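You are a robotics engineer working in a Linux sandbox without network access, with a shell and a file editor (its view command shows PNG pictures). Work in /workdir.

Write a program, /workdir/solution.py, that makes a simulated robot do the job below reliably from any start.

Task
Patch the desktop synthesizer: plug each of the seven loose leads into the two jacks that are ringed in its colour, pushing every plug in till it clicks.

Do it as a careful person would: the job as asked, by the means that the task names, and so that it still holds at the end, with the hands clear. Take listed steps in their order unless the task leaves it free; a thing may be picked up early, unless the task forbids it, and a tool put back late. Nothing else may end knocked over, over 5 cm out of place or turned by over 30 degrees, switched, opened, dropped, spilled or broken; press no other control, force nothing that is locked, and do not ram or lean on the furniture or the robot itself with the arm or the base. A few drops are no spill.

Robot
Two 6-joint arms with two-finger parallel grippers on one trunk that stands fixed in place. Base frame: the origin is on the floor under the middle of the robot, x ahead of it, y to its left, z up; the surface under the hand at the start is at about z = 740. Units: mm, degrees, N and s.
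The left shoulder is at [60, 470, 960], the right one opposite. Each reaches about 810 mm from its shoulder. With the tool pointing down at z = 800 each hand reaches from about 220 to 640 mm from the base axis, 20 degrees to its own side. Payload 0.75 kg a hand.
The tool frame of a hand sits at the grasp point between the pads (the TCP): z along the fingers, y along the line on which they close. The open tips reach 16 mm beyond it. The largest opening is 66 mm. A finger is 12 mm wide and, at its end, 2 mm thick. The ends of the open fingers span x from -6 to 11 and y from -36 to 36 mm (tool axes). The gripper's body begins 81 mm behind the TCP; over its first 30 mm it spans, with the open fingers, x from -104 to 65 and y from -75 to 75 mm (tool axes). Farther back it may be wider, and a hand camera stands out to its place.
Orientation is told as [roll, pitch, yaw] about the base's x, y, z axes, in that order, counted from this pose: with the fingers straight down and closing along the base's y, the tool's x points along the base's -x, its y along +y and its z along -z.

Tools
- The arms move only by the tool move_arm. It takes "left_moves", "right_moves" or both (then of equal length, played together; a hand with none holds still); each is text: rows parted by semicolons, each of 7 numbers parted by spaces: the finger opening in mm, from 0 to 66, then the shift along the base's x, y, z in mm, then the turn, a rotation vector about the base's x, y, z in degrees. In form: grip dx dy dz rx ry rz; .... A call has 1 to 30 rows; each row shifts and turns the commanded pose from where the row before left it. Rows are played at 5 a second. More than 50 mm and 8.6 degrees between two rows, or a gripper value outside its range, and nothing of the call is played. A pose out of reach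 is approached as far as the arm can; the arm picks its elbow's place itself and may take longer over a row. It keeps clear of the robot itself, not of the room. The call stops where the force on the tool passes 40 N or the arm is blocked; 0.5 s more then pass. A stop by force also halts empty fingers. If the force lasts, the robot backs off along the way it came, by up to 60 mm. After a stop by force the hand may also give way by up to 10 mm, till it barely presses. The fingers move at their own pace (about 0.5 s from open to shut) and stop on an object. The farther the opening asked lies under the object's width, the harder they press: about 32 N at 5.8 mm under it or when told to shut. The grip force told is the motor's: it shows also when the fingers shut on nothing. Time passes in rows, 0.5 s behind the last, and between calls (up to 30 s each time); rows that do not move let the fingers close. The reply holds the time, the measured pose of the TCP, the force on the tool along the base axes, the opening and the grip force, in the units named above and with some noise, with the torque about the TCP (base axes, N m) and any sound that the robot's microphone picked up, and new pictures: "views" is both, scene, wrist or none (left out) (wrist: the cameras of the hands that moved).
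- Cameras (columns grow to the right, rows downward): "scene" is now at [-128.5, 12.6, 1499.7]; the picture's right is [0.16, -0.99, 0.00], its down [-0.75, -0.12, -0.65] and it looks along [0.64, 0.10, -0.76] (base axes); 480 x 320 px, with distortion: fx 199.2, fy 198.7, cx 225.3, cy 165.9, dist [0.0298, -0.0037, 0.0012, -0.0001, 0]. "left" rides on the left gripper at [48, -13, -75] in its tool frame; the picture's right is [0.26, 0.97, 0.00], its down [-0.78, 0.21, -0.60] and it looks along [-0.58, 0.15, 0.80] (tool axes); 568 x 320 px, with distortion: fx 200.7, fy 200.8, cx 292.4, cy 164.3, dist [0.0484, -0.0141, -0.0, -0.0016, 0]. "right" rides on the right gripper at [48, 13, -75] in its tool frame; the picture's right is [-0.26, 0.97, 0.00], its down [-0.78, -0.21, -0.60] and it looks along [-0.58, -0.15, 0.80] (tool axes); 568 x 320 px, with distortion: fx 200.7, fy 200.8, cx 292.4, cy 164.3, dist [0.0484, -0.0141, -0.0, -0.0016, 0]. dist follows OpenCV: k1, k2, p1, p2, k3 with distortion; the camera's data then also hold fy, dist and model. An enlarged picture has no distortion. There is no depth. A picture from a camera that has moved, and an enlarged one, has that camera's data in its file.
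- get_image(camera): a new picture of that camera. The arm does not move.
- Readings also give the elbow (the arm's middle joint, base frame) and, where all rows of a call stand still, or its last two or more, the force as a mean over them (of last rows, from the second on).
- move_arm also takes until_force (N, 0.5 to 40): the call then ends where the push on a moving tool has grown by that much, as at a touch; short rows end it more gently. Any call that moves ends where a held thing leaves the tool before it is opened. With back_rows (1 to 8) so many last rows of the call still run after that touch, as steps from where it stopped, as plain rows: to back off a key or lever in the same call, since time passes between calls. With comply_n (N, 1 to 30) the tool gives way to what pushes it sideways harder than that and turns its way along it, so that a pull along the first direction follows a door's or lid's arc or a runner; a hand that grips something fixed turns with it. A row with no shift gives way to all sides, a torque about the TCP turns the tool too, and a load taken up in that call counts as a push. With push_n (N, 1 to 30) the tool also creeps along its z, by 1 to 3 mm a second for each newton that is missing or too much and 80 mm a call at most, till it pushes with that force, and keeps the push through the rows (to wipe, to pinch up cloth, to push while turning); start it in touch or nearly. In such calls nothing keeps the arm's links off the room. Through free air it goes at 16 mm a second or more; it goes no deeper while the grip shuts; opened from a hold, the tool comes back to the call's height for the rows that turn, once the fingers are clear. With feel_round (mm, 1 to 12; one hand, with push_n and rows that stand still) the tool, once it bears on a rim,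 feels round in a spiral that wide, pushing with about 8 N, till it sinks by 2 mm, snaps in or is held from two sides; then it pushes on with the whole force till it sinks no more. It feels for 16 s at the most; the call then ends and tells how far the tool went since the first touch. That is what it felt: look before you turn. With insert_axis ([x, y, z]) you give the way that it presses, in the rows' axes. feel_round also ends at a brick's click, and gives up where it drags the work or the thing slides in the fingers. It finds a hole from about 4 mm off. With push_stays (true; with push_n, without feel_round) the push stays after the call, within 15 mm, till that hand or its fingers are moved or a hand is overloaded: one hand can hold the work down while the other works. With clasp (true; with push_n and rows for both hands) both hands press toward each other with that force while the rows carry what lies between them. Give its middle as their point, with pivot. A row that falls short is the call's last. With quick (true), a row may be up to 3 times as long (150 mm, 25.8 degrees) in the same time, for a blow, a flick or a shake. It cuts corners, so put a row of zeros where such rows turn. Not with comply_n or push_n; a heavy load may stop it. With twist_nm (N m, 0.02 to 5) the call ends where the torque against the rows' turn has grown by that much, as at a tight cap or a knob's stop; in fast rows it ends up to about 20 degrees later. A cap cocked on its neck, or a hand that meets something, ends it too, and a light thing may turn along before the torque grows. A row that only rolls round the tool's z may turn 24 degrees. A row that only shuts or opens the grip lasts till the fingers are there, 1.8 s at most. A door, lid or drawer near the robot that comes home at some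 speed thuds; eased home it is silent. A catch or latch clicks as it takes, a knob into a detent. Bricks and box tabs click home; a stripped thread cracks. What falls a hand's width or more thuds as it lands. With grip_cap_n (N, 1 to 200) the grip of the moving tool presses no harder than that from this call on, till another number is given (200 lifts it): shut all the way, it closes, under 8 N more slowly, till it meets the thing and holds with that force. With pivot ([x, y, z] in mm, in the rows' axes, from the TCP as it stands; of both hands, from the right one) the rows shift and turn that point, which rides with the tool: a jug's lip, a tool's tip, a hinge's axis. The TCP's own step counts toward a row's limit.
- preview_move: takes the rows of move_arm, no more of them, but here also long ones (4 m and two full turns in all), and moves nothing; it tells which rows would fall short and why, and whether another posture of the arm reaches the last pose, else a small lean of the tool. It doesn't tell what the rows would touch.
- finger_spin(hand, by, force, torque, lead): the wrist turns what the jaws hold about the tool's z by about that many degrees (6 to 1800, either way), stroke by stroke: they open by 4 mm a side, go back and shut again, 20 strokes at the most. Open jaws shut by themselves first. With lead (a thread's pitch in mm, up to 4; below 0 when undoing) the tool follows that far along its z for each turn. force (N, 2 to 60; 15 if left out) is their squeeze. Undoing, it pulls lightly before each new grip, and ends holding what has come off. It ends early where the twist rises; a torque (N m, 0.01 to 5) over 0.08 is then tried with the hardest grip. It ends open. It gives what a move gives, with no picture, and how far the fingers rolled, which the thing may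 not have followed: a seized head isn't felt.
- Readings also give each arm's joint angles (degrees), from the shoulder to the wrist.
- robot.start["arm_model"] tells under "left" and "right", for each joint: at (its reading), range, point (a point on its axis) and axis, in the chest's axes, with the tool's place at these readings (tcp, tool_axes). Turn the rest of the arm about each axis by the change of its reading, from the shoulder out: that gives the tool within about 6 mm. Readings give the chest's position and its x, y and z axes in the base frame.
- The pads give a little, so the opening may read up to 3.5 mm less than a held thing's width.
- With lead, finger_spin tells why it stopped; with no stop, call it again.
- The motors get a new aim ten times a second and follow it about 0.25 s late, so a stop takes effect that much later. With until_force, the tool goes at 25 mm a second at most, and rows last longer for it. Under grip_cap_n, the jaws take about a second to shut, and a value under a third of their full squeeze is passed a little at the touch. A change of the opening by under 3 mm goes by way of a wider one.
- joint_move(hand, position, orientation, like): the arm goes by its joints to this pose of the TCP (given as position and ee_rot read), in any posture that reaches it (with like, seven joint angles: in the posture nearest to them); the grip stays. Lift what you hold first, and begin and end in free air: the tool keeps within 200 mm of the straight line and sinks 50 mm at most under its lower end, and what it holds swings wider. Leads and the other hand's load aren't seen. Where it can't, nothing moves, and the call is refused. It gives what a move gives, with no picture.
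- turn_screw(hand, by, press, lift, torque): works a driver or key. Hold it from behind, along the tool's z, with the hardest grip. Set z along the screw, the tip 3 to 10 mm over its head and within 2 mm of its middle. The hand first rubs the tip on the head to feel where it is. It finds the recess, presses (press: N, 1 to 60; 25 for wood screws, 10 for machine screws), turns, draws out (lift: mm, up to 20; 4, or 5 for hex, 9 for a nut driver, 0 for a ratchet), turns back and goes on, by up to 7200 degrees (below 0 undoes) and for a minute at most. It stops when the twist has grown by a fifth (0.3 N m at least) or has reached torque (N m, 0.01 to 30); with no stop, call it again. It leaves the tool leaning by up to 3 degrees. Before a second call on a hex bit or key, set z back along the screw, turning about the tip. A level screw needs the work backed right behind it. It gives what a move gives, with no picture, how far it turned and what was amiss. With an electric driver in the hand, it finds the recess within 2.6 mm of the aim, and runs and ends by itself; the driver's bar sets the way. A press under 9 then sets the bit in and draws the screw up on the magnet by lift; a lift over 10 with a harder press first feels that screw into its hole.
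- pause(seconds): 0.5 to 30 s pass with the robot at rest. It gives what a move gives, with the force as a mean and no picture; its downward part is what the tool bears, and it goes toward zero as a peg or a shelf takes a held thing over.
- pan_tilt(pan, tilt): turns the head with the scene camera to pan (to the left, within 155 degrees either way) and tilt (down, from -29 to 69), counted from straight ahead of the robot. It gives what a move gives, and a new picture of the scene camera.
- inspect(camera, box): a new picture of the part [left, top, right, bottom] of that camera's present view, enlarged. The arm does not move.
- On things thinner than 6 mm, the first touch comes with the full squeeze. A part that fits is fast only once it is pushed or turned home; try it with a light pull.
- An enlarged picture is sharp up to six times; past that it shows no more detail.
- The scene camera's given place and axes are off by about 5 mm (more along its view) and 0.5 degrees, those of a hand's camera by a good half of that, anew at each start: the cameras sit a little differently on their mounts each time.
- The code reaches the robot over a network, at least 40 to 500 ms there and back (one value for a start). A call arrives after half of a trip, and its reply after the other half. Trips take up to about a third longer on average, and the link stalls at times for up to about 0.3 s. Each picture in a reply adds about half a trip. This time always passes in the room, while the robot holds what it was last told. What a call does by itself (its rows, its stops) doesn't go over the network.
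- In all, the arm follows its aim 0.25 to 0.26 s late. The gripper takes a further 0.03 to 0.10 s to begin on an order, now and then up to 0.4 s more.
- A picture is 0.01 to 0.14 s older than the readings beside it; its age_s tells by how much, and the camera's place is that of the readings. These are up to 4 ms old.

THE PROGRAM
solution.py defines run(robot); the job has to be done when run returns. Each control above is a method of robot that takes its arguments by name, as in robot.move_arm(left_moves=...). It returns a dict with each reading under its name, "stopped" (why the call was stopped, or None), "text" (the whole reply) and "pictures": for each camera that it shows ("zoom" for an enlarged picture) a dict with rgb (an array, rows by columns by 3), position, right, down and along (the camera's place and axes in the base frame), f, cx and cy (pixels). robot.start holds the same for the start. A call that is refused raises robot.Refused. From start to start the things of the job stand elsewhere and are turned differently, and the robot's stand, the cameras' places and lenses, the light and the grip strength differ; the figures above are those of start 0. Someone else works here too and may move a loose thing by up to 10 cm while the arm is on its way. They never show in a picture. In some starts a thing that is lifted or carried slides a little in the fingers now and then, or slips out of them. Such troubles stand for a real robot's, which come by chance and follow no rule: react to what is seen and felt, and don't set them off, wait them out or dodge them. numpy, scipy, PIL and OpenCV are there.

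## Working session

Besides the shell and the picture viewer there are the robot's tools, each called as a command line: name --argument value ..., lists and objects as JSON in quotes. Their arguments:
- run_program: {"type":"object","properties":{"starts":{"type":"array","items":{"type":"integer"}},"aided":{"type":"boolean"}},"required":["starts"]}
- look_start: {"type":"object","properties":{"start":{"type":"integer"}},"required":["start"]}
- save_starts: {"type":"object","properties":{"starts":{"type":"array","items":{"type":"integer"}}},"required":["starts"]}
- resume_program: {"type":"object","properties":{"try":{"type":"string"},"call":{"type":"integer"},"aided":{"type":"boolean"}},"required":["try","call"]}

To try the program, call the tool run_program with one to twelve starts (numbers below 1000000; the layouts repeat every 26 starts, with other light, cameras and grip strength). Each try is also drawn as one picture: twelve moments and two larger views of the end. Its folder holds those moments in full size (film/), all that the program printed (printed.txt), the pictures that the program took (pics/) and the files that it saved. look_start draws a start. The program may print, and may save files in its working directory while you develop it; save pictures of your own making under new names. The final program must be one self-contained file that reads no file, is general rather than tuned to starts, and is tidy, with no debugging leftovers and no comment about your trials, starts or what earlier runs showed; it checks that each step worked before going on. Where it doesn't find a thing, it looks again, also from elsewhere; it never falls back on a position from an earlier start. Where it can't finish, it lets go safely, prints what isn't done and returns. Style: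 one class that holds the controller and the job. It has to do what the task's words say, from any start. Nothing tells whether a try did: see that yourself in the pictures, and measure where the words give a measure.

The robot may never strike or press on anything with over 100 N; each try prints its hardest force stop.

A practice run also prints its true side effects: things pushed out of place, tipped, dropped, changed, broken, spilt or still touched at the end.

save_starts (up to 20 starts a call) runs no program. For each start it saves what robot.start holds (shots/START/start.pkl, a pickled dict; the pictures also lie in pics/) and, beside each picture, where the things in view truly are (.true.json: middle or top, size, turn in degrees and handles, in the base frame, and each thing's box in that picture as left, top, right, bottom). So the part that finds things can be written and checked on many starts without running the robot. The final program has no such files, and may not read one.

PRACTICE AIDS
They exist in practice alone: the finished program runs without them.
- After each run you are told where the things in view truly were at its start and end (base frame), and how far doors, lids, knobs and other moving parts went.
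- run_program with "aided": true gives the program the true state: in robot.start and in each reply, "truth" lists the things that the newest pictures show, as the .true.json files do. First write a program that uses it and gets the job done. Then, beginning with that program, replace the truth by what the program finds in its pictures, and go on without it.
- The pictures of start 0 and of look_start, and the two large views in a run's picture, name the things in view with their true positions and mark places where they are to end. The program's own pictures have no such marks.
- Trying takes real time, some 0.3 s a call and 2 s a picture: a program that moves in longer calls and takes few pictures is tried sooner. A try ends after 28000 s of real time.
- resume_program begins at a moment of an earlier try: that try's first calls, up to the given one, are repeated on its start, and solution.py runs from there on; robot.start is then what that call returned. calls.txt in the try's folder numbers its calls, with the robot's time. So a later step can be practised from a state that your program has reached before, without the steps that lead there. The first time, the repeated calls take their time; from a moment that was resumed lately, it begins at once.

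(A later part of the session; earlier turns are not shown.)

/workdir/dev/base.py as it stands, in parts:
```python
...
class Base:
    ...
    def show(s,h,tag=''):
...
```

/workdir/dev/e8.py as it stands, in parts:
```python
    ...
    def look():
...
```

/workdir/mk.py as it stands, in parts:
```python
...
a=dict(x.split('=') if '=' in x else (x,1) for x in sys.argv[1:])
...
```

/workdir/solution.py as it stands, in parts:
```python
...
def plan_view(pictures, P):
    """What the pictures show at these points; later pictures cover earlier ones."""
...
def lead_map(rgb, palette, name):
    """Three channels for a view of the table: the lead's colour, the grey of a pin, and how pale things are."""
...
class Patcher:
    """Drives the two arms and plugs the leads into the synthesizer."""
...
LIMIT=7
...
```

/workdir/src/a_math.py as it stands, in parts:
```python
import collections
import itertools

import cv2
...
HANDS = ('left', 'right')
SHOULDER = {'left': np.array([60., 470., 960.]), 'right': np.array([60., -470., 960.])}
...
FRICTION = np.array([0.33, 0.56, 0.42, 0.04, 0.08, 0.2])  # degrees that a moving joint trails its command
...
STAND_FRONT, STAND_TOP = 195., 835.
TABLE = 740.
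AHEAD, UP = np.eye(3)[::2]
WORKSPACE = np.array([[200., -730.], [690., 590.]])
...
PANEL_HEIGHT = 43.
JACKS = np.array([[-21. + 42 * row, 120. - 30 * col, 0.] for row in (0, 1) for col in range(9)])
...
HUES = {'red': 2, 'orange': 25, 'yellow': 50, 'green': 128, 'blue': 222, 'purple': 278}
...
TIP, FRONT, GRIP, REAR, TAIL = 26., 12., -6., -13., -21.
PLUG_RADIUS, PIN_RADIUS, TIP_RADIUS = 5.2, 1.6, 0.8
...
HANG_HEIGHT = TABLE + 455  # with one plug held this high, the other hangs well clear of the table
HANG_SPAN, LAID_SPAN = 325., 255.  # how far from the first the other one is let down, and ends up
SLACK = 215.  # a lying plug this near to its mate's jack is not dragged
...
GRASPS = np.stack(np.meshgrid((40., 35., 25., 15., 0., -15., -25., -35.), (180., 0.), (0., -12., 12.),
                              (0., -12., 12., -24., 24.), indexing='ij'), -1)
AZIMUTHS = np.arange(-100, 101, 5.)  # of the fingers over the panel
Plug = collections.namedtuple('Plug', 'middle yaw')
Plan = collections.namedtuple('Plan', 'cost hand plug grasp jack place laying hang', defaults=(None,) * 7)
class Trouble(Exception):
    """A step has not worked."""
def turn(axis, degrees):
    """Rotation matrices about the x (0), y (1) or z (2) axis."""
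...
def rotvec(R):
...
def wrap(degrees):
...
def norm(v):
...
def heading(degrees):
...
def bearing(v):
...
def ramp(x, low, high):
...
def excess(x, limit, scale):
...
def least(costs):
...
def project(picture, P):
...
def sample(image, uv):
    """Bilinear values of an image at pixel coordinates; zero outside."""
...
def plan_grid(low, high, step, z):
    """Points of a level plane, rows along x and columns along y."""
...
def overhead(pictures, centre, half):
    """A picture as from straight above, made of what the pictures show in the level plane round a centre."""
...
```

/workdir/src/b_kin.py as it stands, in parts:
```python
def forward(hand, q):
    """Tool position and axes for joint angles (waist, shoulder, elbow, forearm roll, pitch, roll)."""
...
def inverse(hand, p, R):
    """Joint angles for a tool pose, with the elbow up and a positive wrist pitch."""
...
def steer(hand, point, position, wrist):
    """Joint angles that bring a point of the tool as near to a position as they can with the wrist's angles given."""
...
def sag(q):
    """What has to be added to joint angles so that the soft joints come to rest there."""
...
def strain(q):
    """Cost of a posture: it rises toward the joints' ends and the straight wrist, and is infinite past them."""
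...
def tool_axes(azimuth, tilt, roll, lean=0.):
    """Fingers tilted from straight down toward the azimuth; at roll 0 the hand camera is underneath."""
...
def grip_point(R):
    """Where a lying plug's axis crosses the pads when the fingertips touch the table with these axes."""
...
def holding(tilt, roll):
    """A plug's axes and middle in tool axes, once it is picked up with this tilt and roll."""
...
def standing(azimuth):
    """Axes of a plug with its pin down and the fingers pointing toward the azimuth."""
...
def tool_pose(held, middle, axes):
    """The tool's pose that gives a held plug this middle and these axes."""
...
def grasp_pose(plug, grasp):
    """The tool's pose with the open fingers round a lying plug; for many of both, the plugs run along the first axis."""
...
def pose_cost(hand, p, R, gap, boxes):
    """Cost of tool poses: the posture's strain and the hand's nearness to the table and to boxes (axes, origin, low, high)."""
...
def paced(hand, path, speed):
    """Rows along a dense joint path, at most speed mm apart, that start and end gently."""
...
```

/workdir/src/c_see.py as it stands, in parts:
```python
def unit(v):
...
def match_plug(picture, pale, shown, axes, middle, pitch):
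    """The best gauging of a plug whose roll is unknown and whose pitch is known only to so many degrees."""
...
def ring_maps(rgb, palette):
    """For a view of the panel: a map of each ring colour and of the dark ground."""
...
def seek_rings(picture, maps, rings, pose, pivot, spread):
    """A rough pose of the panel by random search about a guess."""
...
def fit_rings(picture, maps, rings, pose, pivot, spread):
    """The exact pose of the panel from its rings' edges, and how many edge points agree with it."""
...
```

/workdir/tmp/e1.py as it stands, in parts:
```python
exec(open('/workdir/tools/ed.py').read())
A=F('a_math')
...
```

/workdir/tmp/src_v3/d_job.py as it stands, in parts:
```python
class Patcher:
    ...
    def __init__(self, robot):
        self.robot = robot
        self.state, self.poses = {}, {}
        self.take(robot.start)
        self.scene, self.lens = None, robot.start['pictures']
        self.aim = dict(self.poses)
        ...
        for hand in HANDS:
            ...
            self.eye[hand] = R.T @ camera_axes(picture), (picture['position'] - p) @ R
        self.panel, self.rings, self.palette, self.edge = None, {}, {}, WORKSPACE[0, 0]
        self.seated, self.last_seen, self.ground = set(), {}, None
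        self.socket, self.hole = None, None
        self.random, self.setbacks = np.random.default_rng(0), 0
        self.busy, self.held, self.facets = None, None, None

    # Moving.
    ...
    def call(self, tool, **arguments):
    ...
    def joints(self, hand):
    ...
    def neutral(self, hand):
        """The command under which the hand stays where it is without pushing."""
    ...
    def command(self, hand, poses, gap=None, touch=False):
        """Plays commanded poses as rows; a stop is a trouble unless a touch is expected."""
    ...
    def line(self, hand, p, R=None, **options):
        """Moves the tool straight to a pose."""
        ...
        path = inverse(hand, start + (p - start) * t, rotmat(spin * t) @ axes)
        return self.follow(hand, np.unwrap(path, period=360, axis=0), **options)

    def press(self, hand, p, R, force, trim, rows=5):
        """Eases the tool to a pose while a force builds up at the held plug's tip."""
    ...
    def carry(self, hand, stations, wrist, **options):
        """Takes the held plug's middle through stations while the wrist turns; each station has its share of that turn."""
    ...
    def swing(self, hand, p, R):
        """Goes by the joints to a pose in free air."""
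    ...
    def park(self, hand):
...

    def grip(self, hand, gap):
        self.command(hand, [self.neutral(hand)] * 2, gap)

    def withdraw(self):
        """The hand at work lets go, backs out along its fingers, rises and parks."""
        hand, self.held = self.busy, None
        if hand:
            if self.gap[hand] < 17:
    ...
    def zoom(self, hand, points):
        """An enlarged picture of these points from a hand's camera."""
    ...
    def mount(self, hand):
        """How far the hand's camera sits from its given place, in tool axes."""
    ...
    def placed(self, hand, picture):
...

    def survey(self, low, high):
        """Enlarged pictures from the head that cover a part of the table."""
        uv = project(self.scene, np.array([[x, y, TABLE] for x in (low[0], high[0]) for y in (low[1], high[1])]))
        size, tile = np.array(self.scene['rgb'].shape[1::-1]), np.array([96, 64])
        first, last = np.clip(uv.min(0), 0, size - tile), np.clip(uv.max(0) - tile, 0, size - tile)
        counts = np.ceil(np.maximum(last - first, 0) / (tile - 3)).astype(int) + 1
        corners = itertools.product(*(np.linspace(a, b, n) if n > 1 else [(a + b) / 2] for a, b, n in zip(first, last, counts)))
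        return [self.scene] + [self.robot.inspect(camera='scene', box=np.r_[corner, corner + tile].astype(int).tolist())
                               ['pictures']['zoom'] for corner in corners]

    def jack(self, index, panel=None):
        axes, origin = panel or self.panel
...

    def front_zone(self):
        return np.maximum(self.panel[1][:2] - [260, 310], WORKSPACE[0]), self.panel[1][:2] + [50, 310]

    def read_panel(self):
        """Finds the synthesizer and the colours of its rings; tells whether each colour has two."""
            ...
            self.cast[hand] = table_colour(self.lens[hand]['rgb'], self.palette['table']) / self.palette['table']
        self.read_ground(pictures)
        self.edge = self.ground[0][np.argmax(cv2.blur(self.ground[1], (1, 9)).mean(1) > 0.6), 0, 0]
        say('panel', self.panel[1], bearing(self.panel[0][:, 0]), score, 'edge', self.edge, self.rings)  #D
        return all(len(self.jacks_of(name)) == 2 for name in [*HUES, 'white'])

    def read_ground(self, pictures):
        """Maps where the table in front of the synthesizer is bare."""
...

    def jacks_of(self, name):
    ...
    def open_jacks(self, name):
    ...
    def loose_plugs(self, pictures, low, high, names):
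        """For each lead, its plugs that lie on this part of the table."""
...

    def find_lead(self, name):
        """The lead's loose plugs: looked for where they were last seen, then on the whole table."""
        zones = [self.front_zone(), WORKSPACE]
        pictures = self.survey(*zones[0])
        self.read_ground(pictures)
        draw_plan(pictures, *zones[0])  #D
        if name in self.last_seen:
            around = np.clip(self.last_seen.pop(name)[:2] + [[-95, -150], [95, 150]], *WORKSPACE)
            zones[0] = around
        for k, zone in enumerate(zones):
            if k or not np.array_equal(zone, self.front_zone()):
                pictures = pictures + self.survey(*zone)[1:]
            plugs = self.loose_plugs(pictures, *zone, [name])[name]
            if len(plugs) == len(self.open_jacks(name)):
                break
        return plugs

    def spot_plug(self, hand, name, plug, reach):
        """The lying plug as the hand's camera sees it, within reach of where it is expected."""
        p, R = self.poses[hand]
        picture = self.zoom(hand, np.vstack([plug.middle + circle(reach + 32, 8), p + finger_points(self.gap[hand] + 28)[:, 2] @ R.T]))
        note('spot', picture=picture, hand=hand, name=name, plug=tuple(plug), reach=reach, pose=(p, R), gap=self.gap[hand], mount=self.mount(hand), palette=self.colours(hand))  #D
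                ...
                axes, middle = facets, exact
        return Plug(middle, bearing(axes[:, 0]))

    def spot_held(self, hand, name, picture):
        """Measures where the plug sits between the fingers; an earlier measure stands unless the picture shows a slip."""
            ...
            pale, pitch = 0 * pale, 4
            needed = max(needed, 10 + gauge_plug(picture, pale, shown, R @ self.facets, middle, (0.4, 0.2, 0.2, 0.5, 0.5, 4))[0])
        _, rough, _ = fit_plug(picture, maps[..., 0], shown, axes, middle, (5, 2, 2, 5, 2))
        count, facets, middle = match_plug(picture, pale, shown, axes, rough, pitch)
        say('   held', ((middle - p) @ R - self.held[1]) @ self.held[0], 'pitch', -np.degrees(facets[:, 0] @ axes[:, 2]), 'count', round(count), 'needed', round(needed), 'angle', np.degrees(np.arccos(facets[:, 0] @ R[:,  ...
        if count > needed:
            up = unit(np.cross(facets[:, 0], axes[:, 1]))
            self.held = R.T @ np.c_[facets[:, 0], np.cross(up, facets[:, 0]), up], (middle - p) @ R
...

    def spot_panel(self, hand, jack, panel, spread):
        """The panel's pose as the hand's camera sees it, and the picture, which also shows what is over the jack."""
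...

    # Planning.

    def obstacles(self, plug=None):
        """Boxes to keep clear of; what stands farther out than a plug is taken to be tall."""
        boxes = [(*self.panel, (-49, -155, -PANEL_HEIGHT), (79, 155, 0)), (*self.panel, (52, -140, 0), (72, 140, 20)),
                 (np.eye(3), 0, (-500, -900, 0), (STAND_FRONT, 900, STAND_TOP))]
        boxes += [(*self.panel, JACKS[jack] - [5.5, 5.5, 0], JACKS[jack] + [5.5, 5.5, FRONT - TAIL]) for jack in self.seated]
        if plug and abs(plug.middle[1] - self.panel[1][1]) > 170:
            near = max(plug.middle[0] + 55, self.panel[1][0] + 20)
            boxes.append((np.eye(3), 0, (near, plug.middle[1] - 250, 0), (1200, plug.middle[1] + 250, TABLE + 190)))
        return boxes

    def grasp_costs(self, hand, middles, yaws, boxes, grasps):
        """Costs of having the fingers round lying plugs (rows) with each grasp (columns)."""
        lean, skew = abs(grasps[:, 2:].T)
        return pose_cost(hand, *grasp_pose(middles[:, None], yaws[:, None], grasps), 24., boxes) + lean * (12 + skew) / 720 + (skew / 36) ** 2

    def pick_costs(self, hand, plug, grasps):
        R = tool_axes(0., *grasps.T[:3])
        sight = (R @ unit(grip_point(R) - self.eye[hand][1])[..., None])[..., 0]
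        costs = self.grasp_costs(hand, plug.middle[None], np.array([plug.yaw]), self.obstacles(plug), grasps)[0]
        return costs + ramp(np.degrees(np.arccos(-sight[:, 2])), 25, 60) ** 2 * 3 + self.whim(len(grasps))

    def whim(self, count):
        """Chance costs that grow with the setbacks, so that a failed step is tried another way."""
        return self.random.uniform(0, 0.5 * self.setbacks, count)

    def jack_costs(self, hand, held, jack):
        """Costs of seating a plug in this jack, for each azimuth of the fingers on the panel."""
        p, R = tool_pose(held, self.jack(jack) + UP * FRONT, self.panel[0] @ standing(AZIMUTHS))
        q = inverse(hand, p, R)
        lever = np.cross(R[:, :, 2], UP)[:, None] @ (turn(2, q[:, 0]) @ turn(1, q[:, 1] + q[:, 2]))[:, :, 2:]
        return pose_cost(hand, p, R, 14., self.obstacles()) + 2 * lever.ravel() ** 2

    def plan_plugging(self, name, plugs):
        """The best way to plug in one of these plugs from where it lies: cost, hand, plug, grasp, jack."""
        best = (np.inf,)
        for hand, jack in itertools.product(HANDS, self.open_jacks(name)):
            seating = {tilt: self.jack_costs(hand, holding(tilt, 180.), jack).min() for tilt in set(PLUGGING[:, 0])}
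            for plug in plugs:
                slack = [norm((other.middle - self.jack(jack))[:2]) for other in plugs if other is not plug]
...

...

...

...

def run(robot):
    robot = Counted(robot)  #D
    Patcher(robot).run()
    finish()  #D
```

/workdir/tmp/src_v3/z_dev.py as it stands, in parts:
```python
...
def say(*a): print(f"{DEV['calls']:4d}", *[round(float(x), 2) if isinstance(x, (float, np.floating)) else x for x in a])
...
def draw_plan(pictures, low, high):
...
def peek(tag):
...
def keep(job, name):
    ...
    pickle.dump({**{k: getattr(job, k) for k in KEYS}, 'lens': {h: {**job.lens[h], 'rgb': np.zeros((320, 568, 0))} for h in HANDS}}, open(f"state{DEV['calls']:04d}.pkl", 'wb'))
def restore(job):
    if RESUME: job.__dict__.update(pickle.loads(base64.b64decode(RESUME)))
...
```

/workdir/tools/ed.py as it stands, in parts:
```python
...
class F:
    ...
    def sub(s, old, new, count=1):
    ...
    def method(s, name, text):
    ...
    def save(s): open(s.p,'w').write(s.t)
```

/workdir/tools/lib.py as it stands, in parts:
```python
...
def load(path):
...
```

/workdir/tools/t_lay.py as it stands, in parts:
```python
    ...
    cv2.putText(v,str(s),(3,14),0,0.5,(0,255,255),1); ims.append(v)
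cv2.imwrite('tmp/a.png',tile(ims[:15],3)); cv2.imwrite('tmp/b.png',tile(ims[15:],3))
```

```bash
cd /workdir && python3 -c "
import pickle
S=pickle.load(open('shots/0/start.pkl','rb'))
for h in ('left','right'):
    m=S['arm_model'][h]; print(type(m), [ (j['range']) for j in (m['joints'] if isinstance(m,dict) and 'joints' in m else m)] if True else 0)
" 2>&1 | tail -5
cat > tmp/e2.py <<'EOF'
exec(open('/workdir/tools/ed.py').read())
D=F('d_job')
D.sub("""        self.random, self.setbacks = np.random.default_rng(0), 0
        self.busy, self.held, self.facets = None, None, None
""","""        self.offset = {hand: np.zeros(3) for hand in HANDS}
        self.mishaps = []
        self.busy, self.held, self.facets, self.taken = None, None, None, None
""")
D.method('follow','''
    def follow(self, hand, path, gap=None, speed=45., still=0, trim=0., touch=False, tolerance=25.):
        """Follows a joint path, making up for the joints' sag and friction, and checks that the hand has got there."""
        poses, last = [], path[0]
        for q in paced(hand, path, speed):
            moving = abs(q - last) > 0.03
            self.side[hand], last = np.where(moving, np.sign(q - last), self.side[hand]), np.where(moving, q, last)
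            poses.append(forward(hand, q + sag(q) + self.side[hand] * FRICTION + trim))
        reply = self.command(hand, poses + poses[-1:] * still, gap, touch)
        say('    miss', self.poses[hand][0] - forward(hand, path[-1])[0], self.joints(hand), self.state[hand + '_ft_force'])  #D
        if norm(self.poses[hand][0] - forward(hand, path[-1])[0]) > tolerance:
            say('TEXT', reply['text'][:300].replace('\\n', ' | '))  #D
            self.aim[hand] = self.neutral(hand)
            raise Trouble('the hand is held back')
''')
D.sub("return self.follow(hand, np.unwrap(path, period=360, axis=0), **options)","self.follow(hand, np.unwrap(path, period=360, axis=0), **options)")
D.method('grip','''
    def grip(self, hand, gap):
        """Sets the fingers with the arm at ease; a stop by force halts them, so they get a second go."""
        for _ in range(2):
            if not self.command(hand, [self.neutral(hand)] * 2, gap, touch=True)['stopped']:
                break
''')
D.method('survey','''
    def survey(self, low, high):
        """Enlarged pictures from the head that cover a part of the table."""
        uv = project(self.scene, np.array([[x, y, TABLE] for x in (low[0], high[0]) for y in (low[1], high[1])]))
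        size, tile = np.array(self.scene['rgb'].shape[1::-1]), np.array([96, 64])
        first, last = np.clip(uv.min(0), 0, size - tile), np.clip(uv.max(0) - tile, 0, size - tile)
        counts = np.ceil(np.maximum(last - first, 0) / (tile - 3)).astype(int) + 1
        corners = itertools.product(*(np.linspace(a, b, n) if n > 1 else [(a + b) / 2] for a, b, n in zip(first, last, counts)))
        return [self.robot.inspect(camera='scene', box=np.r_[corner, corner + tile].astype(int).tolist())['pictures']['zoom']
                for corner in corners]
''')
D.method('front_zone','''
    def front_zone(self):
        return np.maximum(self.panel[1][:2] - [260, 380], WORKSPACE[0]), self.panel[1][:2] + [90, 380]
''')
D.sub("""        self.read_ground(pictures)
        self.edge = self.ground[0][np.argmax(cv2.blur(self.ground[1], (1, 9)).mean(1) > 0.6), 0, 0]
        say('panel', self.panel[1], bearing(self.panel[0][:, 0]), score, 'edge', self.edge, self.rings)  #D
""","""        say('panel', self.panel[1], bearing(self.panel[0][:, 0]), score, self.rings)  #D
""")
D.sub("self.panel, self.rings, self.palette, self.edge = None, {}, {}, WORKSPACE[0, 0]","self.panel, self.rings, self.palette = None, {}, {}")
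D.sub("    def read_ground(self, pictures):",'''    def track_panel(self):
        """Renews the synthesizer's pose, as it slides easily. Gives pictures of it and of the table in front."""
        for reach in (5., 45.):
            low, high = self.front_zone()
            pictures, pivot = self.survey(low, high + [2 * reach, 0]), self.panel[1]
            picture, spread = overhead(pictures, pivot, 150 + 2.5 * reach), np.array([reach, reach, 0.01, 0.01, 0.01, reach / 4])
            maps = ring_maps(picture['rgb'], self.palette)
            panel = seek_rings(picture, maps, self.rings, self.panel, pivot, spread)
            panel, count = fit_rings(picture, maps, self.rings, panel, pivot, spread)
            say('  track', panel[1] - pivot, rotvec(panel[0] @ self.panel[0].T), count)  #D
            if count > 120:
                self.panel = panel
                break
        return pictures

    def read_ground(self, pictures):''')
D.method('find_lead','''
    def find_lead(self, name):
        """The lead's loose plugs: looked for where they were last seen, before the synthesizer, and on the whole table."""
        pictures = self.track_panel()
        self.read_ground(pictures)
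        draw_plan(pictures, *self.front_zone())  #D
        if name in self.last_seen:
            zone = np.clip(self.last_seen.pop(name)[:2] + [[-95, -150], [95, 150]], *WORKSPACE)
            plugs = self.loose_plugs(pictures + self.survey(*zone), *zone, [name])[name]
        else:
            plugs = self.loose_plugs(pictures, *self.front_zone(), [name])[name]
        if len(plugs) < len(self.open_jacks(name)):
            plugs = self.loose_plugs(self.survey(*WORKSPACE), *WORKSPACE, [name])[name]
        return plugs
''')
D.sub("""        count, facets, middle = match_plug(picture, pale, shown, axes, rough, pitch)
        say('   held', ((middle - p) @ R - self.held[1]) @ self.held[0],""","""        count, facets, middle = match_plug(picture, pale, shown, axes, rough, pitch)
        shift = ((middle - p) @ R - self.held[1]) @ self.held[0]
        say('   held', shift,""")
D.sub("        if count > needed:\n","        if count > needed and (abs(shift) < [12, 4, 6]).all():\n")
D.sub("needed = max(needed, 10 + gauge_plug","needed = max(needed, 14 + gauge_plug")
i,j=D.t.index("    # Planning."),D.t.index("\n\ndef run(robot)")
D.t=D.t[:i]+'''    # Planning.

    def obstacles(self, plug=None):
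        """Boxes to keep clear of; what stands farther out than a plug is taken to be tall."""
        boxes = [(*self.panel, (-49, -155, -PANEL_HEIGHT), (79, 155, 0)), (*self.panel, (52, -140, 0), (72, 140, 20)),
                 (np.eye(3), 0, (-500, -900, 0), (STAND_FRONT, 900, STAND_TOP))]
        boxes += [(*self.panel, JACKS[jack] - [5.5, 5.5, 0], JACKS[jack] + [5.5, 5.5, FRONT - TAIL]) for jack in self.seated]
        if plug and abs(plug.middle[1] - self.panel[1][1]) > 170:
            near = max(plug.middle[0] + 55, self.panel[1][0] + 20)
            boxes.append((np.eye(3), 0, (near, plug.middle[1] - 250, 0), (1200, plug.middle[1] + 250, TABLE + 190)))
        return boxes

    def costs(self, hand, p, R, gap, boxes):
        """Costs of tool poses; those near an earlier mishap cost more, so that a failed step is tried another way."""
        return pose_cost(hand, p, R, gap, boxes) + sum(
            1.5 * np.exp(-(norm(p - place) / 100) ** 2 - ((R - axes) ** 2).sum((-1, -2)) / 0.4) for place, axes in self.mishaps)

    def grasp_costs(self, hand, plug, grasps, boxes):
        lean, skew = abs(grasps[..., 2]), abs(grasps[..., 3])
        return self.costs(hand, *grasp_pose(plug, grasps), 24., boxes) + lean * (12 + skew) / 720 + (skew / 30) ** 2

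    def pick_costs(self, hand, plug):
        """Costs of taking a plug with each grasp; the hand's camera should look down on it."""
        R = tool_axes(0., GRASPS[..., 0], GRASPS[..., 1], GRASPS[..., 2])
        sight = (R @ unit(grip_point(R) - self.eye[hand][1])[..., None])[..., 0]
        return self.grasp_costs(hand, plug, GRASPS, self.obstacles(plug)) + excess(np.degrees(np.arccos(-sight[..., 2])), 25, 20)

    def jack_costs(self, hand, held, jack):
        """Costs of seating a plug in this jack, for each azimuth of the fingers on the panel."""
        p, R = tool_pose(held, self.jack(jack) + UP * FRONT, self.panel[0] @ standing(AZIMUTHS))
        q = inverse(hand, p, R)
        lever = np.cross(R[:, :, 2], UP)[:, None] @ (turn(2, q[:, 0]) @ turn(1, q[:, 1] + q[:, 2]))[:, :, 2:]
        sight = (p + R @ self.eye[hand][1] - self.jack(jack))[:, None, :2] * np.linspace(0.25, 0.8, 12)[:, None]
        hidden = sum(ramp(norm(sight - (self.jack(other) - self.jack(jack))[:2]).min(1), 15, 6) for other in self.seated)
        return self.costs(hand, p, R, 14., self.obstacles()) + 2 * lever.ravel() ** 2 + 0.5 * hidden

    def clutter(self, points, blur):
        """The share of the table round these points that is not bare."""
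        P, bare = self.ground
        bare = cv2.GaussianBlur(bare, (0, 0), blur / 2, borderType=cv2.BORDER_CONSTANT)
        return 1 - sample(bare, (points - P[0, 0])[..., 1::-1] / 2)

    def places(self):
        """Bare places before the synthesizer where a plug can be set down, and their costs."""
        u, v, turns = np.array(list(itertools.product(range(-40, -180, -15), range(-300, 301, 25), range(-165, 181, 15)))).T
        middles = self.panel[1] + np.c_[u, v, np.full(len(u), PLUG_RADIUS - PANEL_HEIGHT)] @ self.panel[0].T
        yaws = turns + bearing(self.panel[0][:, 0])
        footprint = middles[:, None] + patch(np.arange(-24, 25, 6), np.arange(-15, 16, 5)) @ np.swapaxes(turn(2, yaws), 1, 2)
        costs = 3 * ramp(self.clutter(footprint, 2).mean(1), 0.02, 0.25) + 4 * self.clutter(middles, 22)
        return Plug(middles[costs < 4], yaws[costs < 4]), costs[costs < 4]

    def tether_costs(self, plug, places, mate, length):
        """Costs of moving a plug to these places while the other end of its cable stays where it is."""
        away = (places.middle - mate)[:, :2]
        return (excess(norm(away), length, 20) + excess(130, norm(away), 50) + (wrap(bearing(away) - places.yaw) / 80) ** 2
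                + (norm(places.middle - plug.middle) / 200) ** 2 + (wrap(places.yaw - plug.yaw) / 150) ** 2)

    def hang_costs(self, hand, plug, places, jack):
        """Costs of lifting a whole lead and laying it out behind these places, with the far plug in reach of the jack."""
        behind = -heading(places.yaw)
        first, last = (places.middle + span * behind for span in (HANG_SPAN, LAID_SPAN))
        away = (last - self.jack(jack))[:, :2]
        return (0.4 + 4 * (self.clutter(first, 22) + self.clutter(last, 22)) + excess(norm(away), 190, 45)
                + excess(110, (away * behind[:, :2]).sum(1), 40) + (norm(first - plug.middle) / 700) ** 2
                + excess(norm((first - SHOULDER[hand])[:, :2]), 560, 120))

    def detour(self, hand, plug, picking, places, hang, seating, passing):
        """The best plan that sets a plug down at one of these places on its way; seating and passing are the costs from there
        on if the hand shifts its grip and plugs it in, and if it lets go."""
        best = picking.reshape(*picking.shape[:2], -1).argmin(2)[..., None, None]
        grasps = np.take_along_axis(GRASPS.reshape(*picking.shape[:2], -1, 4), best, 2)
        before, after = inverse(hand, *grasp_pose(plug, grasps)), inverse(hand, *grasp_pose(places, GRASPS[..., 0, :]))
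        laying = self.grasp_costs(hand, places, GRASPS[..., 0, :], self.obstacles())
        jumps = abs(np.diff(after, axis=1, prepend=after[:, :1])).max(-1) > 120
        shifting = np.maximum.accumulate(np.where(jumps | (GRASPS[..., 0, 1] == 0), np.inf, laying), 1) + seating
        over = (places.middle - HANG_SPAN * heading(places.yaw)) * [1, 1, 0] + HANG_HEIGHT * UP
        reach = strain(steer(hand, np.array([4., 0., 12.]), over[:, None, None, None], after[..., 3:]))
        travel = (abs(after - before)[..., 3:].max(-1) / 180) ** 2
        moving = np.where(hang, reach + 0.3 * travel, travel) + picking.min((2, 3))[..., None]
        costs = moving + np.minimum(shifting, laying + passing)
        k, *grasp = index = least(costs)
        return (costs[index], grasps[grasp[0], grasp[1], 0], shifting[index] < (laying + passing)[index],
                Plug(places.middle[k], places.yaw[k]), GRASPS[(*grasp, 0)], hang.ravel()[k])

    def plans(self, name, plugs):
        """Ways to go on with a lead: straight to a jack, or by way of a place before the synthesizer."""
        jacks = self.open_jacks(name)
        places, bareness = self.places()
        ready = {hand: self.grasp_costs(hand, places, GRASPS[0, 0, :, 0], self.obstacles()[:3]).min(1) for hand in HANDS}
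        picking = {(hand, k): self.pick_costs(hand, plug) for hand in HANDS for k, plug in enumerate(plugs)}
        for jack in jacks:
            seating = {hand: np.array([self.jack_costs(hand, holding(tilt, 180.), jack).min() + (40 - tilt) / 30
                                       for tilt in GRASPS[:2, 0, 0, 0, 0]]) + 0.8 * (JACKS[jack, 0] < 0) for hand in HANDS}
            passing = 1.5 + np.min([ready[hand] + seating[hand][0] for hand in HANDS], 0)
            for (hand, k), costs in picking.items():
                plug, moving = plugs[k], np.full((2, len(bareness)), np.inf)
                mates = [self.jack(other) for other in self.jacks_of(name) if other in self.seated]
                mates += [other.middle for other in plugs if other is not plug and norm((other.middle - self.jack(jack))[:2]) < SLACK]
                if mates:
                    direct = costs[:2, 0] + seating[hand][:, None, None]
                    yield Plan(direct.min(), hand, plug, GRASPS[:2, 0][least(direct)], jack)
                    moving[0] = self.tether_costs(plug, places, mates[0], 90 + 80 * len(jacks))
                if len(jacks) == 2:
                    moving[1] = self.hang_costs(hand, plug, places, jack)
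                base = 0.5 + bareness + moving.min(0)
                chosen = np.argsort(base + np.minimum(ready[hand] + seating[hand][0], passing))[:70]
                if np.isfinite(costs).any() and len(chosen):
                    column = chosen[:, None, None, None]
                    cost, grasp, keep, *way = self.detour(hand, plug, costs, Plug(places.middle[chosen], places.yaw[chosen]),
                                                          moving.argmin(0)[column], (base + seating[hand][0])[column],
                                                          (base + passing)[column])
                    yield Plan(cost, hand, plug, grasp, jack if keep else None, *way)

    # The job.

    def pick(self, hand, name, plug, grasp):
        """Takes a lying plug. The fingers come down shut, so that no cable gets between them, and open for each look."""
        self.busy, seen, wide = hand, plug, 0.45 * abs(grasp[3])
        plug = Plug(plug.middle + self.offset[hand], plug.yaw)
        p, R = self.backed(hand, plug, grasp, 110)
        self.swing(hand, *forward(hand, steer(hand, np.zeros(3), np.r_[p[:2], 1000.], inverse(hand, p, R)[3:])))
        for distance, gap, reach, speed in ((65, 44., 36., 45.), (24, 26 + wide, 6., 15.)):
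            self.line(hand, *self.backed(hand, plug, grasp, distance), gap=1., speed=speed, tolerance=15.)
            self.grip(hand, gap)
            plug, grasp = self.spot_plug(hand, name, plug, grasp, reach)
        say('   offset', plug.middle - seen.middle)  #D
        self.offset[hand] += np.clip(plug.middle - seen.middle - self.offset[hand], -15, 15) / 2
        self.seize(hand, name, plug, grasp, 19 + wide)

    def backed(self, hand, plug, grasp, distance):
        """The pose of a grasp, drawn back along the line on which the hand's camera sees the plug."""
        p, R = grasp_pose(plug, grasp)
        return p - distance * R @ unit(grip_point(R) - self.eye[hand][1] - self.mount(hand)), R

    def seize(self, hand, name, plug, grasp, gap):
        """Brings the open fingers down on the table round the plug, shuts them and measures how it sits."""
        self.line(hand, *self.backed(hand, plug, grasp, -1.5), gap=gap, speed=9., touch=True, tolerance=10.)
        p, R = self.neutral(hand)
        if self.command(hand, [(p - UP, R)] * 3, 0., touch=True)['stopped']:
            self.grip(hand, 0.)
        say('   gap', self.state[hand + '_finger_gap'])  #D
        self.held, self.facets = holding(*grasp[:2]), None
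        self.taken = Plug(plug.middle, plug.yaw + grasp[3]), np.r_[grasp[:3], 0]
        self.check_hold(hand)
        p, R = self.poses[hand]
        around = p + (self.held[1] + patch((-20, 38), (-10, 10)) @ self.held[0].T) @ R.T
        self.spot_held(hand, name, self.placed(hand, self.zoom(hand, around)))

    def check_hold(self, hand):
        if not 7.5 < self.state[hand + '_finger_gap'] < 13:
            self.held = None
            raise Trouble('the fingers do not hold the plug')

    def set_down(self, hand, place, grasp, hang=False):
        """Sets the held plug on the table; with hang, its mate is first lifted clear and let down behind the place."""
        p, R = self.poses[hand]
        start = p + R @ self.held[1]
        p, R = grasp_pose(place, grasp)
        wrist = inverse(hand, p + UP * 30, R)[3:]
        if hang:
            over = np.r_[(place.middle - HANG_SPAN * heading(place.yaw))[:2], HANG_HEIGHT]
            self.carry(hand, [(np.r_[start[:2], HANG_HEIGHT], 0)], wrist)
            self.carry(hand, [(over, 1)], wrist, speed=30., still=3, tolerance=35.)
            self.check_hold(hand)
            peek('over')  #D
            self.carry(hand, [(over - UP * 105, 0), (place.middle + UP * 30, 0)], wrist, speed=25.)
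        else:
            level = min(start[2] + 60, HANG_HEIGHT)
            self.carry(hand, [(np.r_[start[:2], level], 0), (np.r_[place.middle[:2], level], 1), (place.middle + UP * 30, 1)],
                       wrist, speed=30.)
        self.check_hold(hand)
        self.line(hand, p - 4 * UP, R, speed=12., touch=True, tolerance=18.)

    def shift_grip(self, hand, name, place, grasp):
        """Tilts the fingers into the grasp for plugging in; the plug lies on the table and stays caged between them."""
        p, R = self.poses[hand]
        plug = Plug(np.r_[(p + R @ self.held[1])[:2], (p + R @ grip_point(R))[2]], place.yaw)
        self.grip(hand, 16.)
        self.held, grasps = None, np.linspace(grasp, np.r_[GRASPS[0, 0, 0, 0, 0], grasp[1:]], 16)
        path = inverse(hand, *grasp_pose(Plug(plug.middle + 3 * UP, plug.yaw), grasps))
        self.follow(hand, np.vstack([self.joints(hand), path]), speed=15., tolerance=12.)
        self.seize(hand, name, *self.spot_plug(hand, name, plug, grasps[-1], 8.), 16.)

    def tip(self, hand):
        """Where the held plug's tip is."""
        p, R = self.poses[hand]
        return p + R @ (self.held[1] + TIP * self.held[0][:, 0])

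    def sight_jack(self, hand, jack, spread):
        """Renews the hand's own idea of the jack: its hole's place and its axes. Gives the picture."""
        self.socket, picture = self.spot_panel(hand, jack, self.socket, spread)
        offset = (self.jack(jack, self.socket) - self.tip(hand)) @ self.socket[0]
        self.hole = self.tip(hand) + self.panel[0] @ offset
        self.socket = self.socket[0], self.hole - self.socket[0] @ JACKS[jack]
        say('   tip', -offset, 'slant', np.degrees(np.arccos(-self.poses[hand][1] @ self.held[0][:, 0] @ self.socket[0][:, 2])))  #D
        return picture

    def push(self, hand, trim):
        """Pushes the held plug down harder and harder for as long as its pin is in the hole. Tells whether it clicked."""
        p, R = self.poses[hand]
        for force in (7., 11., 15., 20., 26.):
            reply = self.press(hand, np.r_[p[:2], self.poses[hand][0][2] - 2.5], R, -force * UP, trim, rows=3)
            say('   push', force, (self.tip(hand) - self.hole) @ self.panel[0], self.state[hand + '_ft_force'])  #D
            if 'snap' in str(reply.get('heard')):
                return True
            if force > 10 and self.tip(hand)[2] > self.hole[2] - 3.5:
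                break
        return False

    def plug_in(self, hand, name, jack):
        """Stands the held plug over the jack, glides its tip into the hole and pushes it in till it clicks."""
        def hover(offset):
            return tool_pose(self.held, self.hole + offset - TIP * axes[:, 0], axes)

        azimuth = AZIMUTHS[self.jack_costs(hand, self.held, jack).argmin()]
        self.socket = self.panel[0], self.panel[1] + self.offset[hand]
        self.hole, axes = self.jack(jack, self.socket), self.panel[0] @ standing(azimuth)
        radial = bearing(self.hole - SHOULDER[hand])
        oblique = wrap(bearing(-axes[:, 2]) - radial)
        glide = UP - 0.9 * heading(radial + np.copysign(np.clip(abs(oblique), 25, 65), oblique))
        p, R = self.poses[hand]
        start, goal = p + R @ self.held[1], self.hole + (42 + TIP) * UP + 65 * axes[:, 2]
        self.carry(hand, [(start + UP * 30, 0), (start + (goal - start) * [0.15, 0.15, 1], 0.1), (goal, 1)],
                   inverse(hand, *hover(36 * glide))[3:], speed=35., tolerance=18.)
        self.check_hold(hand)
        self.sight_jack(hand, jack, (10., 2.5))
        axes, aside, misses = self.socket[0] @ standing(azimuth), np.zeros(3), []
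        say('   azimuth', azimuth, 'oblique', oblique, 'glide', glide)  #D
        self.line(hand, *hover(36 * glide), speed=20., tolerance=14.)
        for _ in range(7):
            self.line(hand, *hover(14 * glide), speed=20., tolerance=14.)
            self.line(hand, *hover(9 * glide), tolerance=10.)
            self.check_hold(hand)
            self.spot_held(hand, name, self.sight_jack(hand, jack, (3., 1.)))
            for height in (5, 2, -1.5):
                trim = self.trim(hand)
                self.line(hand, *hover(aside + height * glide), trim=trim)
            if self.push(hand, trim):
                self.seated.add(jack)
                return
            picture = self.sight_jack(hand, jack, (2.5, 1.))
            depth = self.hole[2] - self.tip(hand)[2]
            if depth < 3:  # the tip rests beside the hole, which tells how far along the line of sight it truly is
                sight = unit(self.tip(hand) - picture['position'])
                slide = np.clip(depth / (sight @ self.socket[0][:, 2]), -2.5, 2.5) * sight
                self.held = self.held[0], self.held[1] + slide @ self.poses[hand][1]
                misses = [miss + slide for miss in misses] + [self.tip(hand) - self.hole]
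                aside = likeliest_hole(misses)
                say('   MISS slide', slide @ sight, 'at', misses[-1], 'next', aside)  #D
            p, R = self.poses[hand]
            self.line(hand, p + UP * (depth + 10), R, speed=8.)
        raise Trouble('the plug has not clicked in')

    def advance(self, name):
        """Does the next step for a lead: plugs in one end, or lays the lead where the other hand can do so."""
        plugs = self.find_lead(name)
        if not plugs:
            raise Trouble('no loose plug is to be seen')
        plan = min(self.plans(name, plugs), key=lambda plan: plan.cost, default=Plan(np.inf))
        show(plan)  #D
        if not np.isfinite(plan.cost):
            raise Trouble('no hand can take its plug')
        hand = plan.hand
        self.pick(hand, name, plan.plug, plan.grasp)
        if plan.place:
            place = Plug(plan.place.middle + self.offset[hand], plan.place.yaw)
            self.set_down(hand, place, plan.laying, plan.hang)
            if plan.jack is not None:
                self.shift_grip(hand, name, place, plan.laying)
        if plan.jack is not None:
            self.plug_in(hand, name, plan.jack)
        self.withdraw()

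    def recover(self):
        """After a trouble: notes where it happened, puts a held plug back where it was taken, and withdraws."""
        hand = self.busy
        if hand:
            self.mishaps.append(self.poses[hand])
            self.aim[hand] = self.neutral(hand)
            with contextlib.suppress(Trouble):
                if self.held:
                    self.check_hold(hand)
                    self.set_down(hand, *self.taken)
            for _ in range(3):
                with contextlib.suppress(Trouble):
                    return self.withdraw()

    def order(self):
        """The leads in the order of work: first what lies before the synthesizer, then those for the back row of jacks, each
        after the leads that lie between it and the synthesizer, and last those for the front row alone."""
        found = self.loose_plugs(self.survey(*WORKSPACE), *WORKSPACE, [*HUES, 'white'])
        self.last_seen = {name: np.mean([plug.middle for plug in plugs], 0) for name, plugs in found.items() if plugs}
        at = {name: (self.last_seen.get(name, np.full(3, 1e4)) - self.panel[1]) @ self.panel[0] for name in found}
        front = {name: (JACKS[self.jacks_of(name), 0] < 0).sum() for name in found}

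        def rank(name):
            u, v, _ = at[name]
            beyond = [other for other in found if at[other][1] * v >= v * v]
            return u > -60 or abs(v) > 220, front[name] == 2, min(front[other] for other in beyond), abs(v)

        return sorted(found, key=rank)

    def patch(self, name):
        """Works on a lead till both its plugs are in, or it has had too many setbacks."""
        self.mishaps, setbacks = [], 0
        for _ in range(8):
            if not self.open_jacks(name) or setbacks == 4:
                break
            keep(self, name)  #D
            try:
                self.advance(name)
            except Trouble as trouble:
                print(f'{name} lead: {trouble}')
                setbacks += 1
                self.recover()

    def run(self):
        for hand in HANDS:
            self.park(hand)
        self.scene = self.call('pan_tilt', pan=0, tilt=52)['pictures']['scene']
        if not restore(self):  #D
            self.read_panel()
            self.names = self.order()
        for name in self.names[:LIMIT] * 2:
            self.patch(name)
        keep(self, 'end')  #D
        draw_plan(self.survey(*self.front_zone()), *self.front_zone())  #D
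'''+D.t[j:]
D.sub('''    def spot_plug(self, hand, name, plug, reach):
        """The lying plug as the hand's camera sees it, within reach of where it is expected."""
        p, R = self.poses[hand]
''','''    def spot_plug(self, hand, name, plug, grasp, reach):
        """The lying plug as the hand's camera sees it, within reach of where it is expected, and the grasp that takes it
        with the least turn of the hand."""
        (p, R), facing = self.poses[hand], plug.yaw + grasp[3]
''')
D.sub("        return Plug(middle, bearing(axes[:, 0]))\n","""        yaw, skew = bearing(axes[:, 0]), max(abs(grasp[3]), 8)
        return Plug(middle, yaw), np.r_[grasp[:3], np.clip(wrap(facing - yaw), -skew, skew)]
""")
D.save()
A=F('a_math'); A.sub("import collections\n","import collections\nimport contextlib\n"); A.save()
B=F('b_kin'); B.t+='''

def likeliest_hole(misses):
    """Where to aim next, from the place where a hole is thought to be, after a tip has come down beside it at these places."""
    P = plan_grid((-5, -5), (5.1, 5.1), 0.5, 0.)
    chance = np.exp(-norm(P) ** 2 / 8) * np.prod([ramp(norm((P - miss)[..., :2]), 0.8, 2.2) + 0.02 for miss in misses], 0)
    return P[least(-cv2.GaussianBlur(chance, (0, 0), 2))]
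'''; B.save()
Z=F('z_dev')
Z.sub("'edge', ","'offset', ")
Z.sub("def restore(job):","""def show(p):
    f = lambda q: q and f'({q.middle[0]:.0f},{q.middle[1]:.0f})@{wrap(q.yaw):.0f}'
    say(' PLAN', p.cost, p.hand, f(p.plug), p.grasp, 'jack', p.jack, *(['via', f(p.place), p.laying, 'HANG' * int(p.hang)] if p.place else []))
def restore(job):""")
Z.save()
EOF
python3 tmp/e2.py && ./mk.py && ls runs/025_start0/pics | head -20; cat runs/025_start0/pics/$(ls runs/025_start0/pics | grep json | sed -n 5p)
```

```text
Traceback (most recent call last):
  File "<string>", line 5, in <module>
    m=S['arm_model'][h]; print(type(m), [ (j['range']) for j in (m['joints'] if isinstance(m,dict) and 'joints' in m else m)] if True else 0)
                                           ~^^^^^^^^^
TypeError: string indices must be integers, not 'str'
000_left.json
000_left.png
000_right.json
000_right.png
000_scene.json
000_scene.png
003_scene.json
003_scene.png
004_zoom.json
004_zoom.png
005_zoom.json
005_zoom.png
006_zoom.json
006_zoom.png
007_zoom.json
007_zoom.png
008_zoom.json
008_zoom.png
009_zoom.json
009_zoom.png
{"position": [-129.8, -0.1, 1496.6], "right": [-0.0017, -1.0, 0.0], "down": [-0.7886, 0.0013, -0.6149], "along": [0.6149, -0.001, -0.7886], "f": 996.4, "cx": 375.5, "cy": 49.4, "age_s": 0.018}
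```

```bash
cd /workdir && python3 - <<'EOF'
exec(open('/workdir/tools/ed.py').read())
D=F('d_job'); D.sub("def patch(self, name):","def connect(self, name):"); D.sub("self.patch(name)","self.connect(name)"); D.save()
import pickle
S=pickle.load(open('shots/0/start.pkl','rb'))
print({k:(v['range'] if isinstance(v,dict) and 'range' in v else type(v)) for k,v in S['arm_model']['left'].items()})
EOF
./mk.py; cat > tools/t_plan.py <<'EOF'
import sys,pickle,time
exec(open('/workdir/solution.py').read())
def say(*a):
    if 'seen' not in a[0]: print(*[round(float(x), 2) if isinstance(x, (float, np.floating)) else x for x in a])
def draw_plan(*a): pass
for s in map(int,sys.argv[1:]):
    S=pickle.load(open(f'runs/015_start{s}/survey.pkl','rb'))
    class Rb: start=pickle.load(open(f'shots/{s}/start.pkl','rb'))
    J=Patcher(Rb); J.scene=S['scene']; J.survey=lambda *a:S['tiles']
    print('=====',s); J.read_panel()
    names=J.order(); print(names)
    J.read_ground(J.track_panel())
    cv2.imwrite(f'tmp/g{s}.png',(J.ground[1][::-1,::-1]*255).astype(np.uint8))
    found=J.loose_plugs(S['tiles'],*WORKSPACE,names)
    P,bare=J.ground; view=plan_view(S['tiles'],P)
    for n in names:
        plugs=found[n]; print(n,len(plugs))
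        for step in range(5):
            if not J.open_jacks(n) or not plugs: break
            t=time.time(); p=min(J.plans(n,plugs),key=lambda p:p.cost); show(p)
            if not np.isfinite(p.cost): break
            rest=[q for q in plugs if q is not p.plug]
            if p.hang: rest=[Plug(p.place.middle-LAID_SPAN*heading(p.place.yaw),wrap(p.place.yaw+180))]
            if p.jack is None: plugs=rest+[p.place]
            else: J.seated.add(p.jack); plugs=rest
        m=cv2.dilate((lead_map(view,J.palette,n)[...,0]>0.2).astype(np.uint8),np.ones((7,7)))
        m[:8]=0
        if n!='white': bare[m>0]=1
    print('t',time.time()-t)
EOF
time python3 tools/t_plan.py 0 3 5
```

```text
{'at': <class 'list'>, 'range': <class 'list'>, 'point': <class 'list'>, 'axis': <class 'list'>, 'slides': <class 'list'>, 'tcp': <class 'list'>, 'tool_axes': <class 'list'>}
===== 0
panel [446. -14. 783.] 7.5 0.43 {0: 'red', 1: 'green', 3: 'blue', 5: 'green', 6: 'purple', 8: 'white', 10: 'yellow', 11: 'red', 12: 'orange', 13: 'yellow', 14: 'blue', 15: 'orange', 16: 'purple', 17: 'white'}
['blue', 'purple', 'yellow', 'orange', 'white', 'red', 'green']
  track [-2.5 -0.2  0. ] [ 2.6  0.  -0. ] 509
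blue 2
 PLAN 0.5 right (347,-65)@70 [ 40. 180.   0.  12.] jack 14
 PLAN 1.42 right (309,-50)@70 [ 40. 180.   0.  12.] jack 3
purple 2
 PLAN 4.53 left (509,237)@25 [ 35. 180.   0. -12.] jack 6 via (313,-130)@-98 [ 35. 180.   0.   0.] HANG
 PLAN 1.02 right (346,122)@82 [ 35. 180. -12.   0.] jack 16
yellow 2
 PLAN 2.49 left (345,296)@-25 [  0. 180.  12.   0.] jack 10 via (356,228)@82 [  0. 180.   0.   0.] HANG
 PLAN 3.69 right (323,-25)@-98 [  0. 180.   0.   0.] jack 13 via (333,-52)@-53 [  0. 180.   0.   0.] 
orange 2
 PLAN 7.54 left (385,401)@-30 [ 35. 180.   0.   0.] jack 12 via (306,-81)@-98 [ 35. 180.   0.   0.] HANG
 PLAN 6.19 left (340,172)@82 [ 35. 180.   0.   0.] jack 15
white 2
 PLAN 3.53 right (399,-367)@-162 [-15.   0.  12.   0.] jack None via (311,-5)@97 [-15.   0.   0.   0.] HANG
 PLAN 0.16 right (345,-257)@-83 [ 40. 180.   0.   0.] jack 17
 PLAN 0.94 right (311,-5)@97 [ 40. 180.   0.   0.] jack 8
red 2
 PLAN 9.17 right (483,-456)@-157 [-35.   0. -12.   0.] jack None via (357,-125)@-83 [-35.   0.  12.   0.] HANG
 PLAN 1.45 right (357,-125)@-83 [ 35. 180.   0.  12.] jack 0
 PLAN 2.85 left (324,128)@97 [ 35. 180. -12.   0.] jack 11
green 2
 PLAN 4.89 right (486,-267)@-154 [-15.   0.  12.   0.] jack None via (311,-5)@112 [-15.   0.   0.   0.] HANG
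 PLAN 1.63 right (311,-5)@112 [ 40. 180.   0. -12.] jack 5
 PLAN 1.8 right (409,-240)@-68 [ 35. 180.  12.  12.] jack 1
t 0.7548670768737793
===== 3
panel [464.   2. 783.] 1.5 0.43 {0: 'red', 1: 'green', 3: 'blue', 5: 'green', 6: 'purple', 8: 'white', 10: 'yellow', 11: 'red', 12: 'orange', 13: 'yellow', 14: 'blue', 15: 'orange', 16: 'purple', 17: 'white'}
['blue', 'purple', 'yellow', 'orange', 'white', 'red', 'green']
  track [-4.   0.4  0. ] [ 3.  -0.   0.3] 511
blue 2
 PLAN 0.29 left (360,92)@52 [ 40. 180.   0.   0.] jack 14
 PLAN 1.25 left (328,115)@50 [ 40. 180.   0.  12.] jack 3
purple 2
 PLAN 4.7 left (454,234)@0 [ 40. 180.   0.   0.] jack 6 via (318,-100)@-103 [ 40. 180.   0.   0.] HANG
 PLAN 1.59 right (376,148)@77 [ 35. 180.   0. -24.] jack 16
yellow 2
 PLAN 1.86 left (386,312)@-10 [ 15. 180.  12.   0.] jack 10 via (397,252)@77 [ 15. 180.   0.   0.] HANG
 PLAN 2.98 left (339,4)@-103 [ 40. 180.   0.  12.] jack 13
orange 2
 PLAN 7.25 left (368,438)@-30 [  0. 180.   0.   0.] jack 12 via (317,-50)@-103 [  0. 180.   0.   0.] HANG
 PLAN 5.97 left (375,198)@77 [ 35. 180.   0.   0.] jack 15
white 2
 PLAN 1.29 right (336,-386)@150 [  0. 180.   0.   0.] jack 17 via (329,25)@92 [  0. 180.   0.   0.] HANG
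 PLAN 0.92 right (337,-230)@-88 [ 40. 180.   0.   0.] jack 8
red 2
 PLAN 24.31 right (453,-437)@163 [  0.   0. -12. -24.] jack None via (312,100)@107 [  0.   0. -12.   0.] HANG
 PLAN 1.35 right (386,-145)@-73 [ 40. 180.   0.  12.] jack 0
 PLAN 2.71 left (312,100)@107 [ 35. 180.   0. -12.] jack 11
green 2
 PLAN 5.36 right (457,-288)@-180 [-15.   0.   0.   0.] jack None via (314,25)@107 [-15.   0. -12.   0.] HANG
 PLAN 1.26 right (388,-219)@-73 [ 40. 180.   0.  12.] jack 1
 PLAN 1.61 right (314,25)@107 [ 40. 180.   0.   0.] jack 5
t 1.1422972679138184
===== 5
panel [410. -12. 783.] -4.5 0.43 {0: 'red', 1: 'green', 3: 'blue', 5: 'green', 6: 'purple', 8: 'white', 10: 'yellow', 11: 'red', 12: 'orange', 13: 'yellow', 14: 'blue', 15: 'orange', 16: 'purple', 17: 'white'}
['blue', 'purple', 'orange', 'yellow', 'white', 'red', 'green']
  track [-4.3  0.8  2.5] [-0.  -0.   0.9] 630
blue 2
 PLAN 0.8 right (273,9)@100 [ 40. 180.   0.   0.] jack 14
 PLAN 2.81 right (314,16)@100 [ 15. 180. -12.   0.] jack 3 via (312,95)@86 [ 15. 180.   0.   0.] 
purple 2
 PLAN 3.3 left (363,218)@10 [ 35. 180.   0.  24.] jack 16 via (295,-180)@-94 [ 35. 180.   0.   0.] HANG
 PLAN 1.51 left (311,75)@86 [ 35. 180. -12.   0.] jack 6
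orange 2
 PLAN 1.94 left (441,295)@10 [ 35. 180.   0.   0.] jack 12 via (285,-104)@-94 [ 35. 180.   0.   0.] HANG
 PLAN 5.56 right (301,151)@86 [ 35. 180.   0.   0.] jack 15
yellow 2
 PLAN 1.78 left (513,300)@10 [ 40. 180.   0.   0.] jack 10 via (306,-5)@-94 [ 40. 180.   0.   0.] HANG
 PLAN 2.19 left (322,250)@86 [ 40. 180.   0.   0.] jack 13
white 2
 PLAN 1.86 right (290,-342)@-170 [  0. 180.   0.  12.] jack 17 via (290,-254)@-94 [  0. 180.   0.   0.] HANG
 PLAN 2.35 right (306,0)@86 [ 15. 180.   0.   0.] jack 8 via (286,-79)@101 [ 15. 180.   0.   0.] 
red 2
 PLAN 7.1 right (317,-450)@-160 [15.  0.  0. 24.] jack None via (314,120)@86 [ 15.   0. -12.   0.] HANG
 PLAN 1.92 left (298,-135)@-94 [ 35. 180.   0.  12.] jack 0
 PLAN 2.1 left (314,120)@86 [ 40. 180. -12.   0.] jack 11
green 2
 PLAN 5.35 right (435,-261)@-158 [-15.   0.  12.   0.] jack None via (348,-283)@-154 [-15.   0.  12.   0.] 
 PLAN 4.12 right (348,-283)@-154 [ 0.  0. 12.  0.] jack None via (305,-255)@-169 [0. 0. 0. 0.] 
 PLAN 3.48 right (305,-255)@-169 [-15. 180.   0. -12.] jack 5 via (292,-229)@176 [-15. 180.   0.   0.] 
 PLAN 5.3 right (418,-224)@-156 [-35.   0.  12.   0.] jack None via (323,-206)@-64 [-35.   0.   0.   0.] 
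 PLAN 3.12 right (323,-206)@-64 [ 15. 180.   0.  12.] jack 1 via (281,-154)@-94 [ 15. 180.   0.   0.] 
t 1.0327057838439941
real	0m59.617s
user	0m58.286s
sys	0m2.099s
```

```bash
cd /workdir && cat > tools/t_bare.py <<'EOF'
import sys,pickle,time
exec(open('/workdir/solution.py').read())
def say(*a): pass
ims=[]
for s in map(int,sys.argv[1:]):
    S=pickle.load(open(f'runs/015_start{s}/survey.pkl','rb'))
    class Rb: start=pickle.load(open(f'shots/{s}/start.pkl','rb'))
    J=Patcher(Rb); J.scene=S['scene']; J.survey=lambda *a:S['tiles']
    J.read_panel(); J.front_zone=lambda:(WORKSPACE[0],WORKSPACE[1]+[40,0]); J.read_ground(S['tiles'])
    P,bare=J.ground; view=plan_view(S['tiles'],P)
    im=np.hstack([view[::-1,::-1,::-1],np.repeat(bare[::-1,::-1,None]*255,3,2)]).astype(np.uint8).copy()
    cv2.putText(im,str(s),(5,20),0,0.7,(0,255,255),2); ims.append(im)
cv2.imwrite('tmp/a.png',np.vstack(ims))
EOF
python3 tools/t_bare.py 0 3 5 7 9
```

```text
(no output)
```

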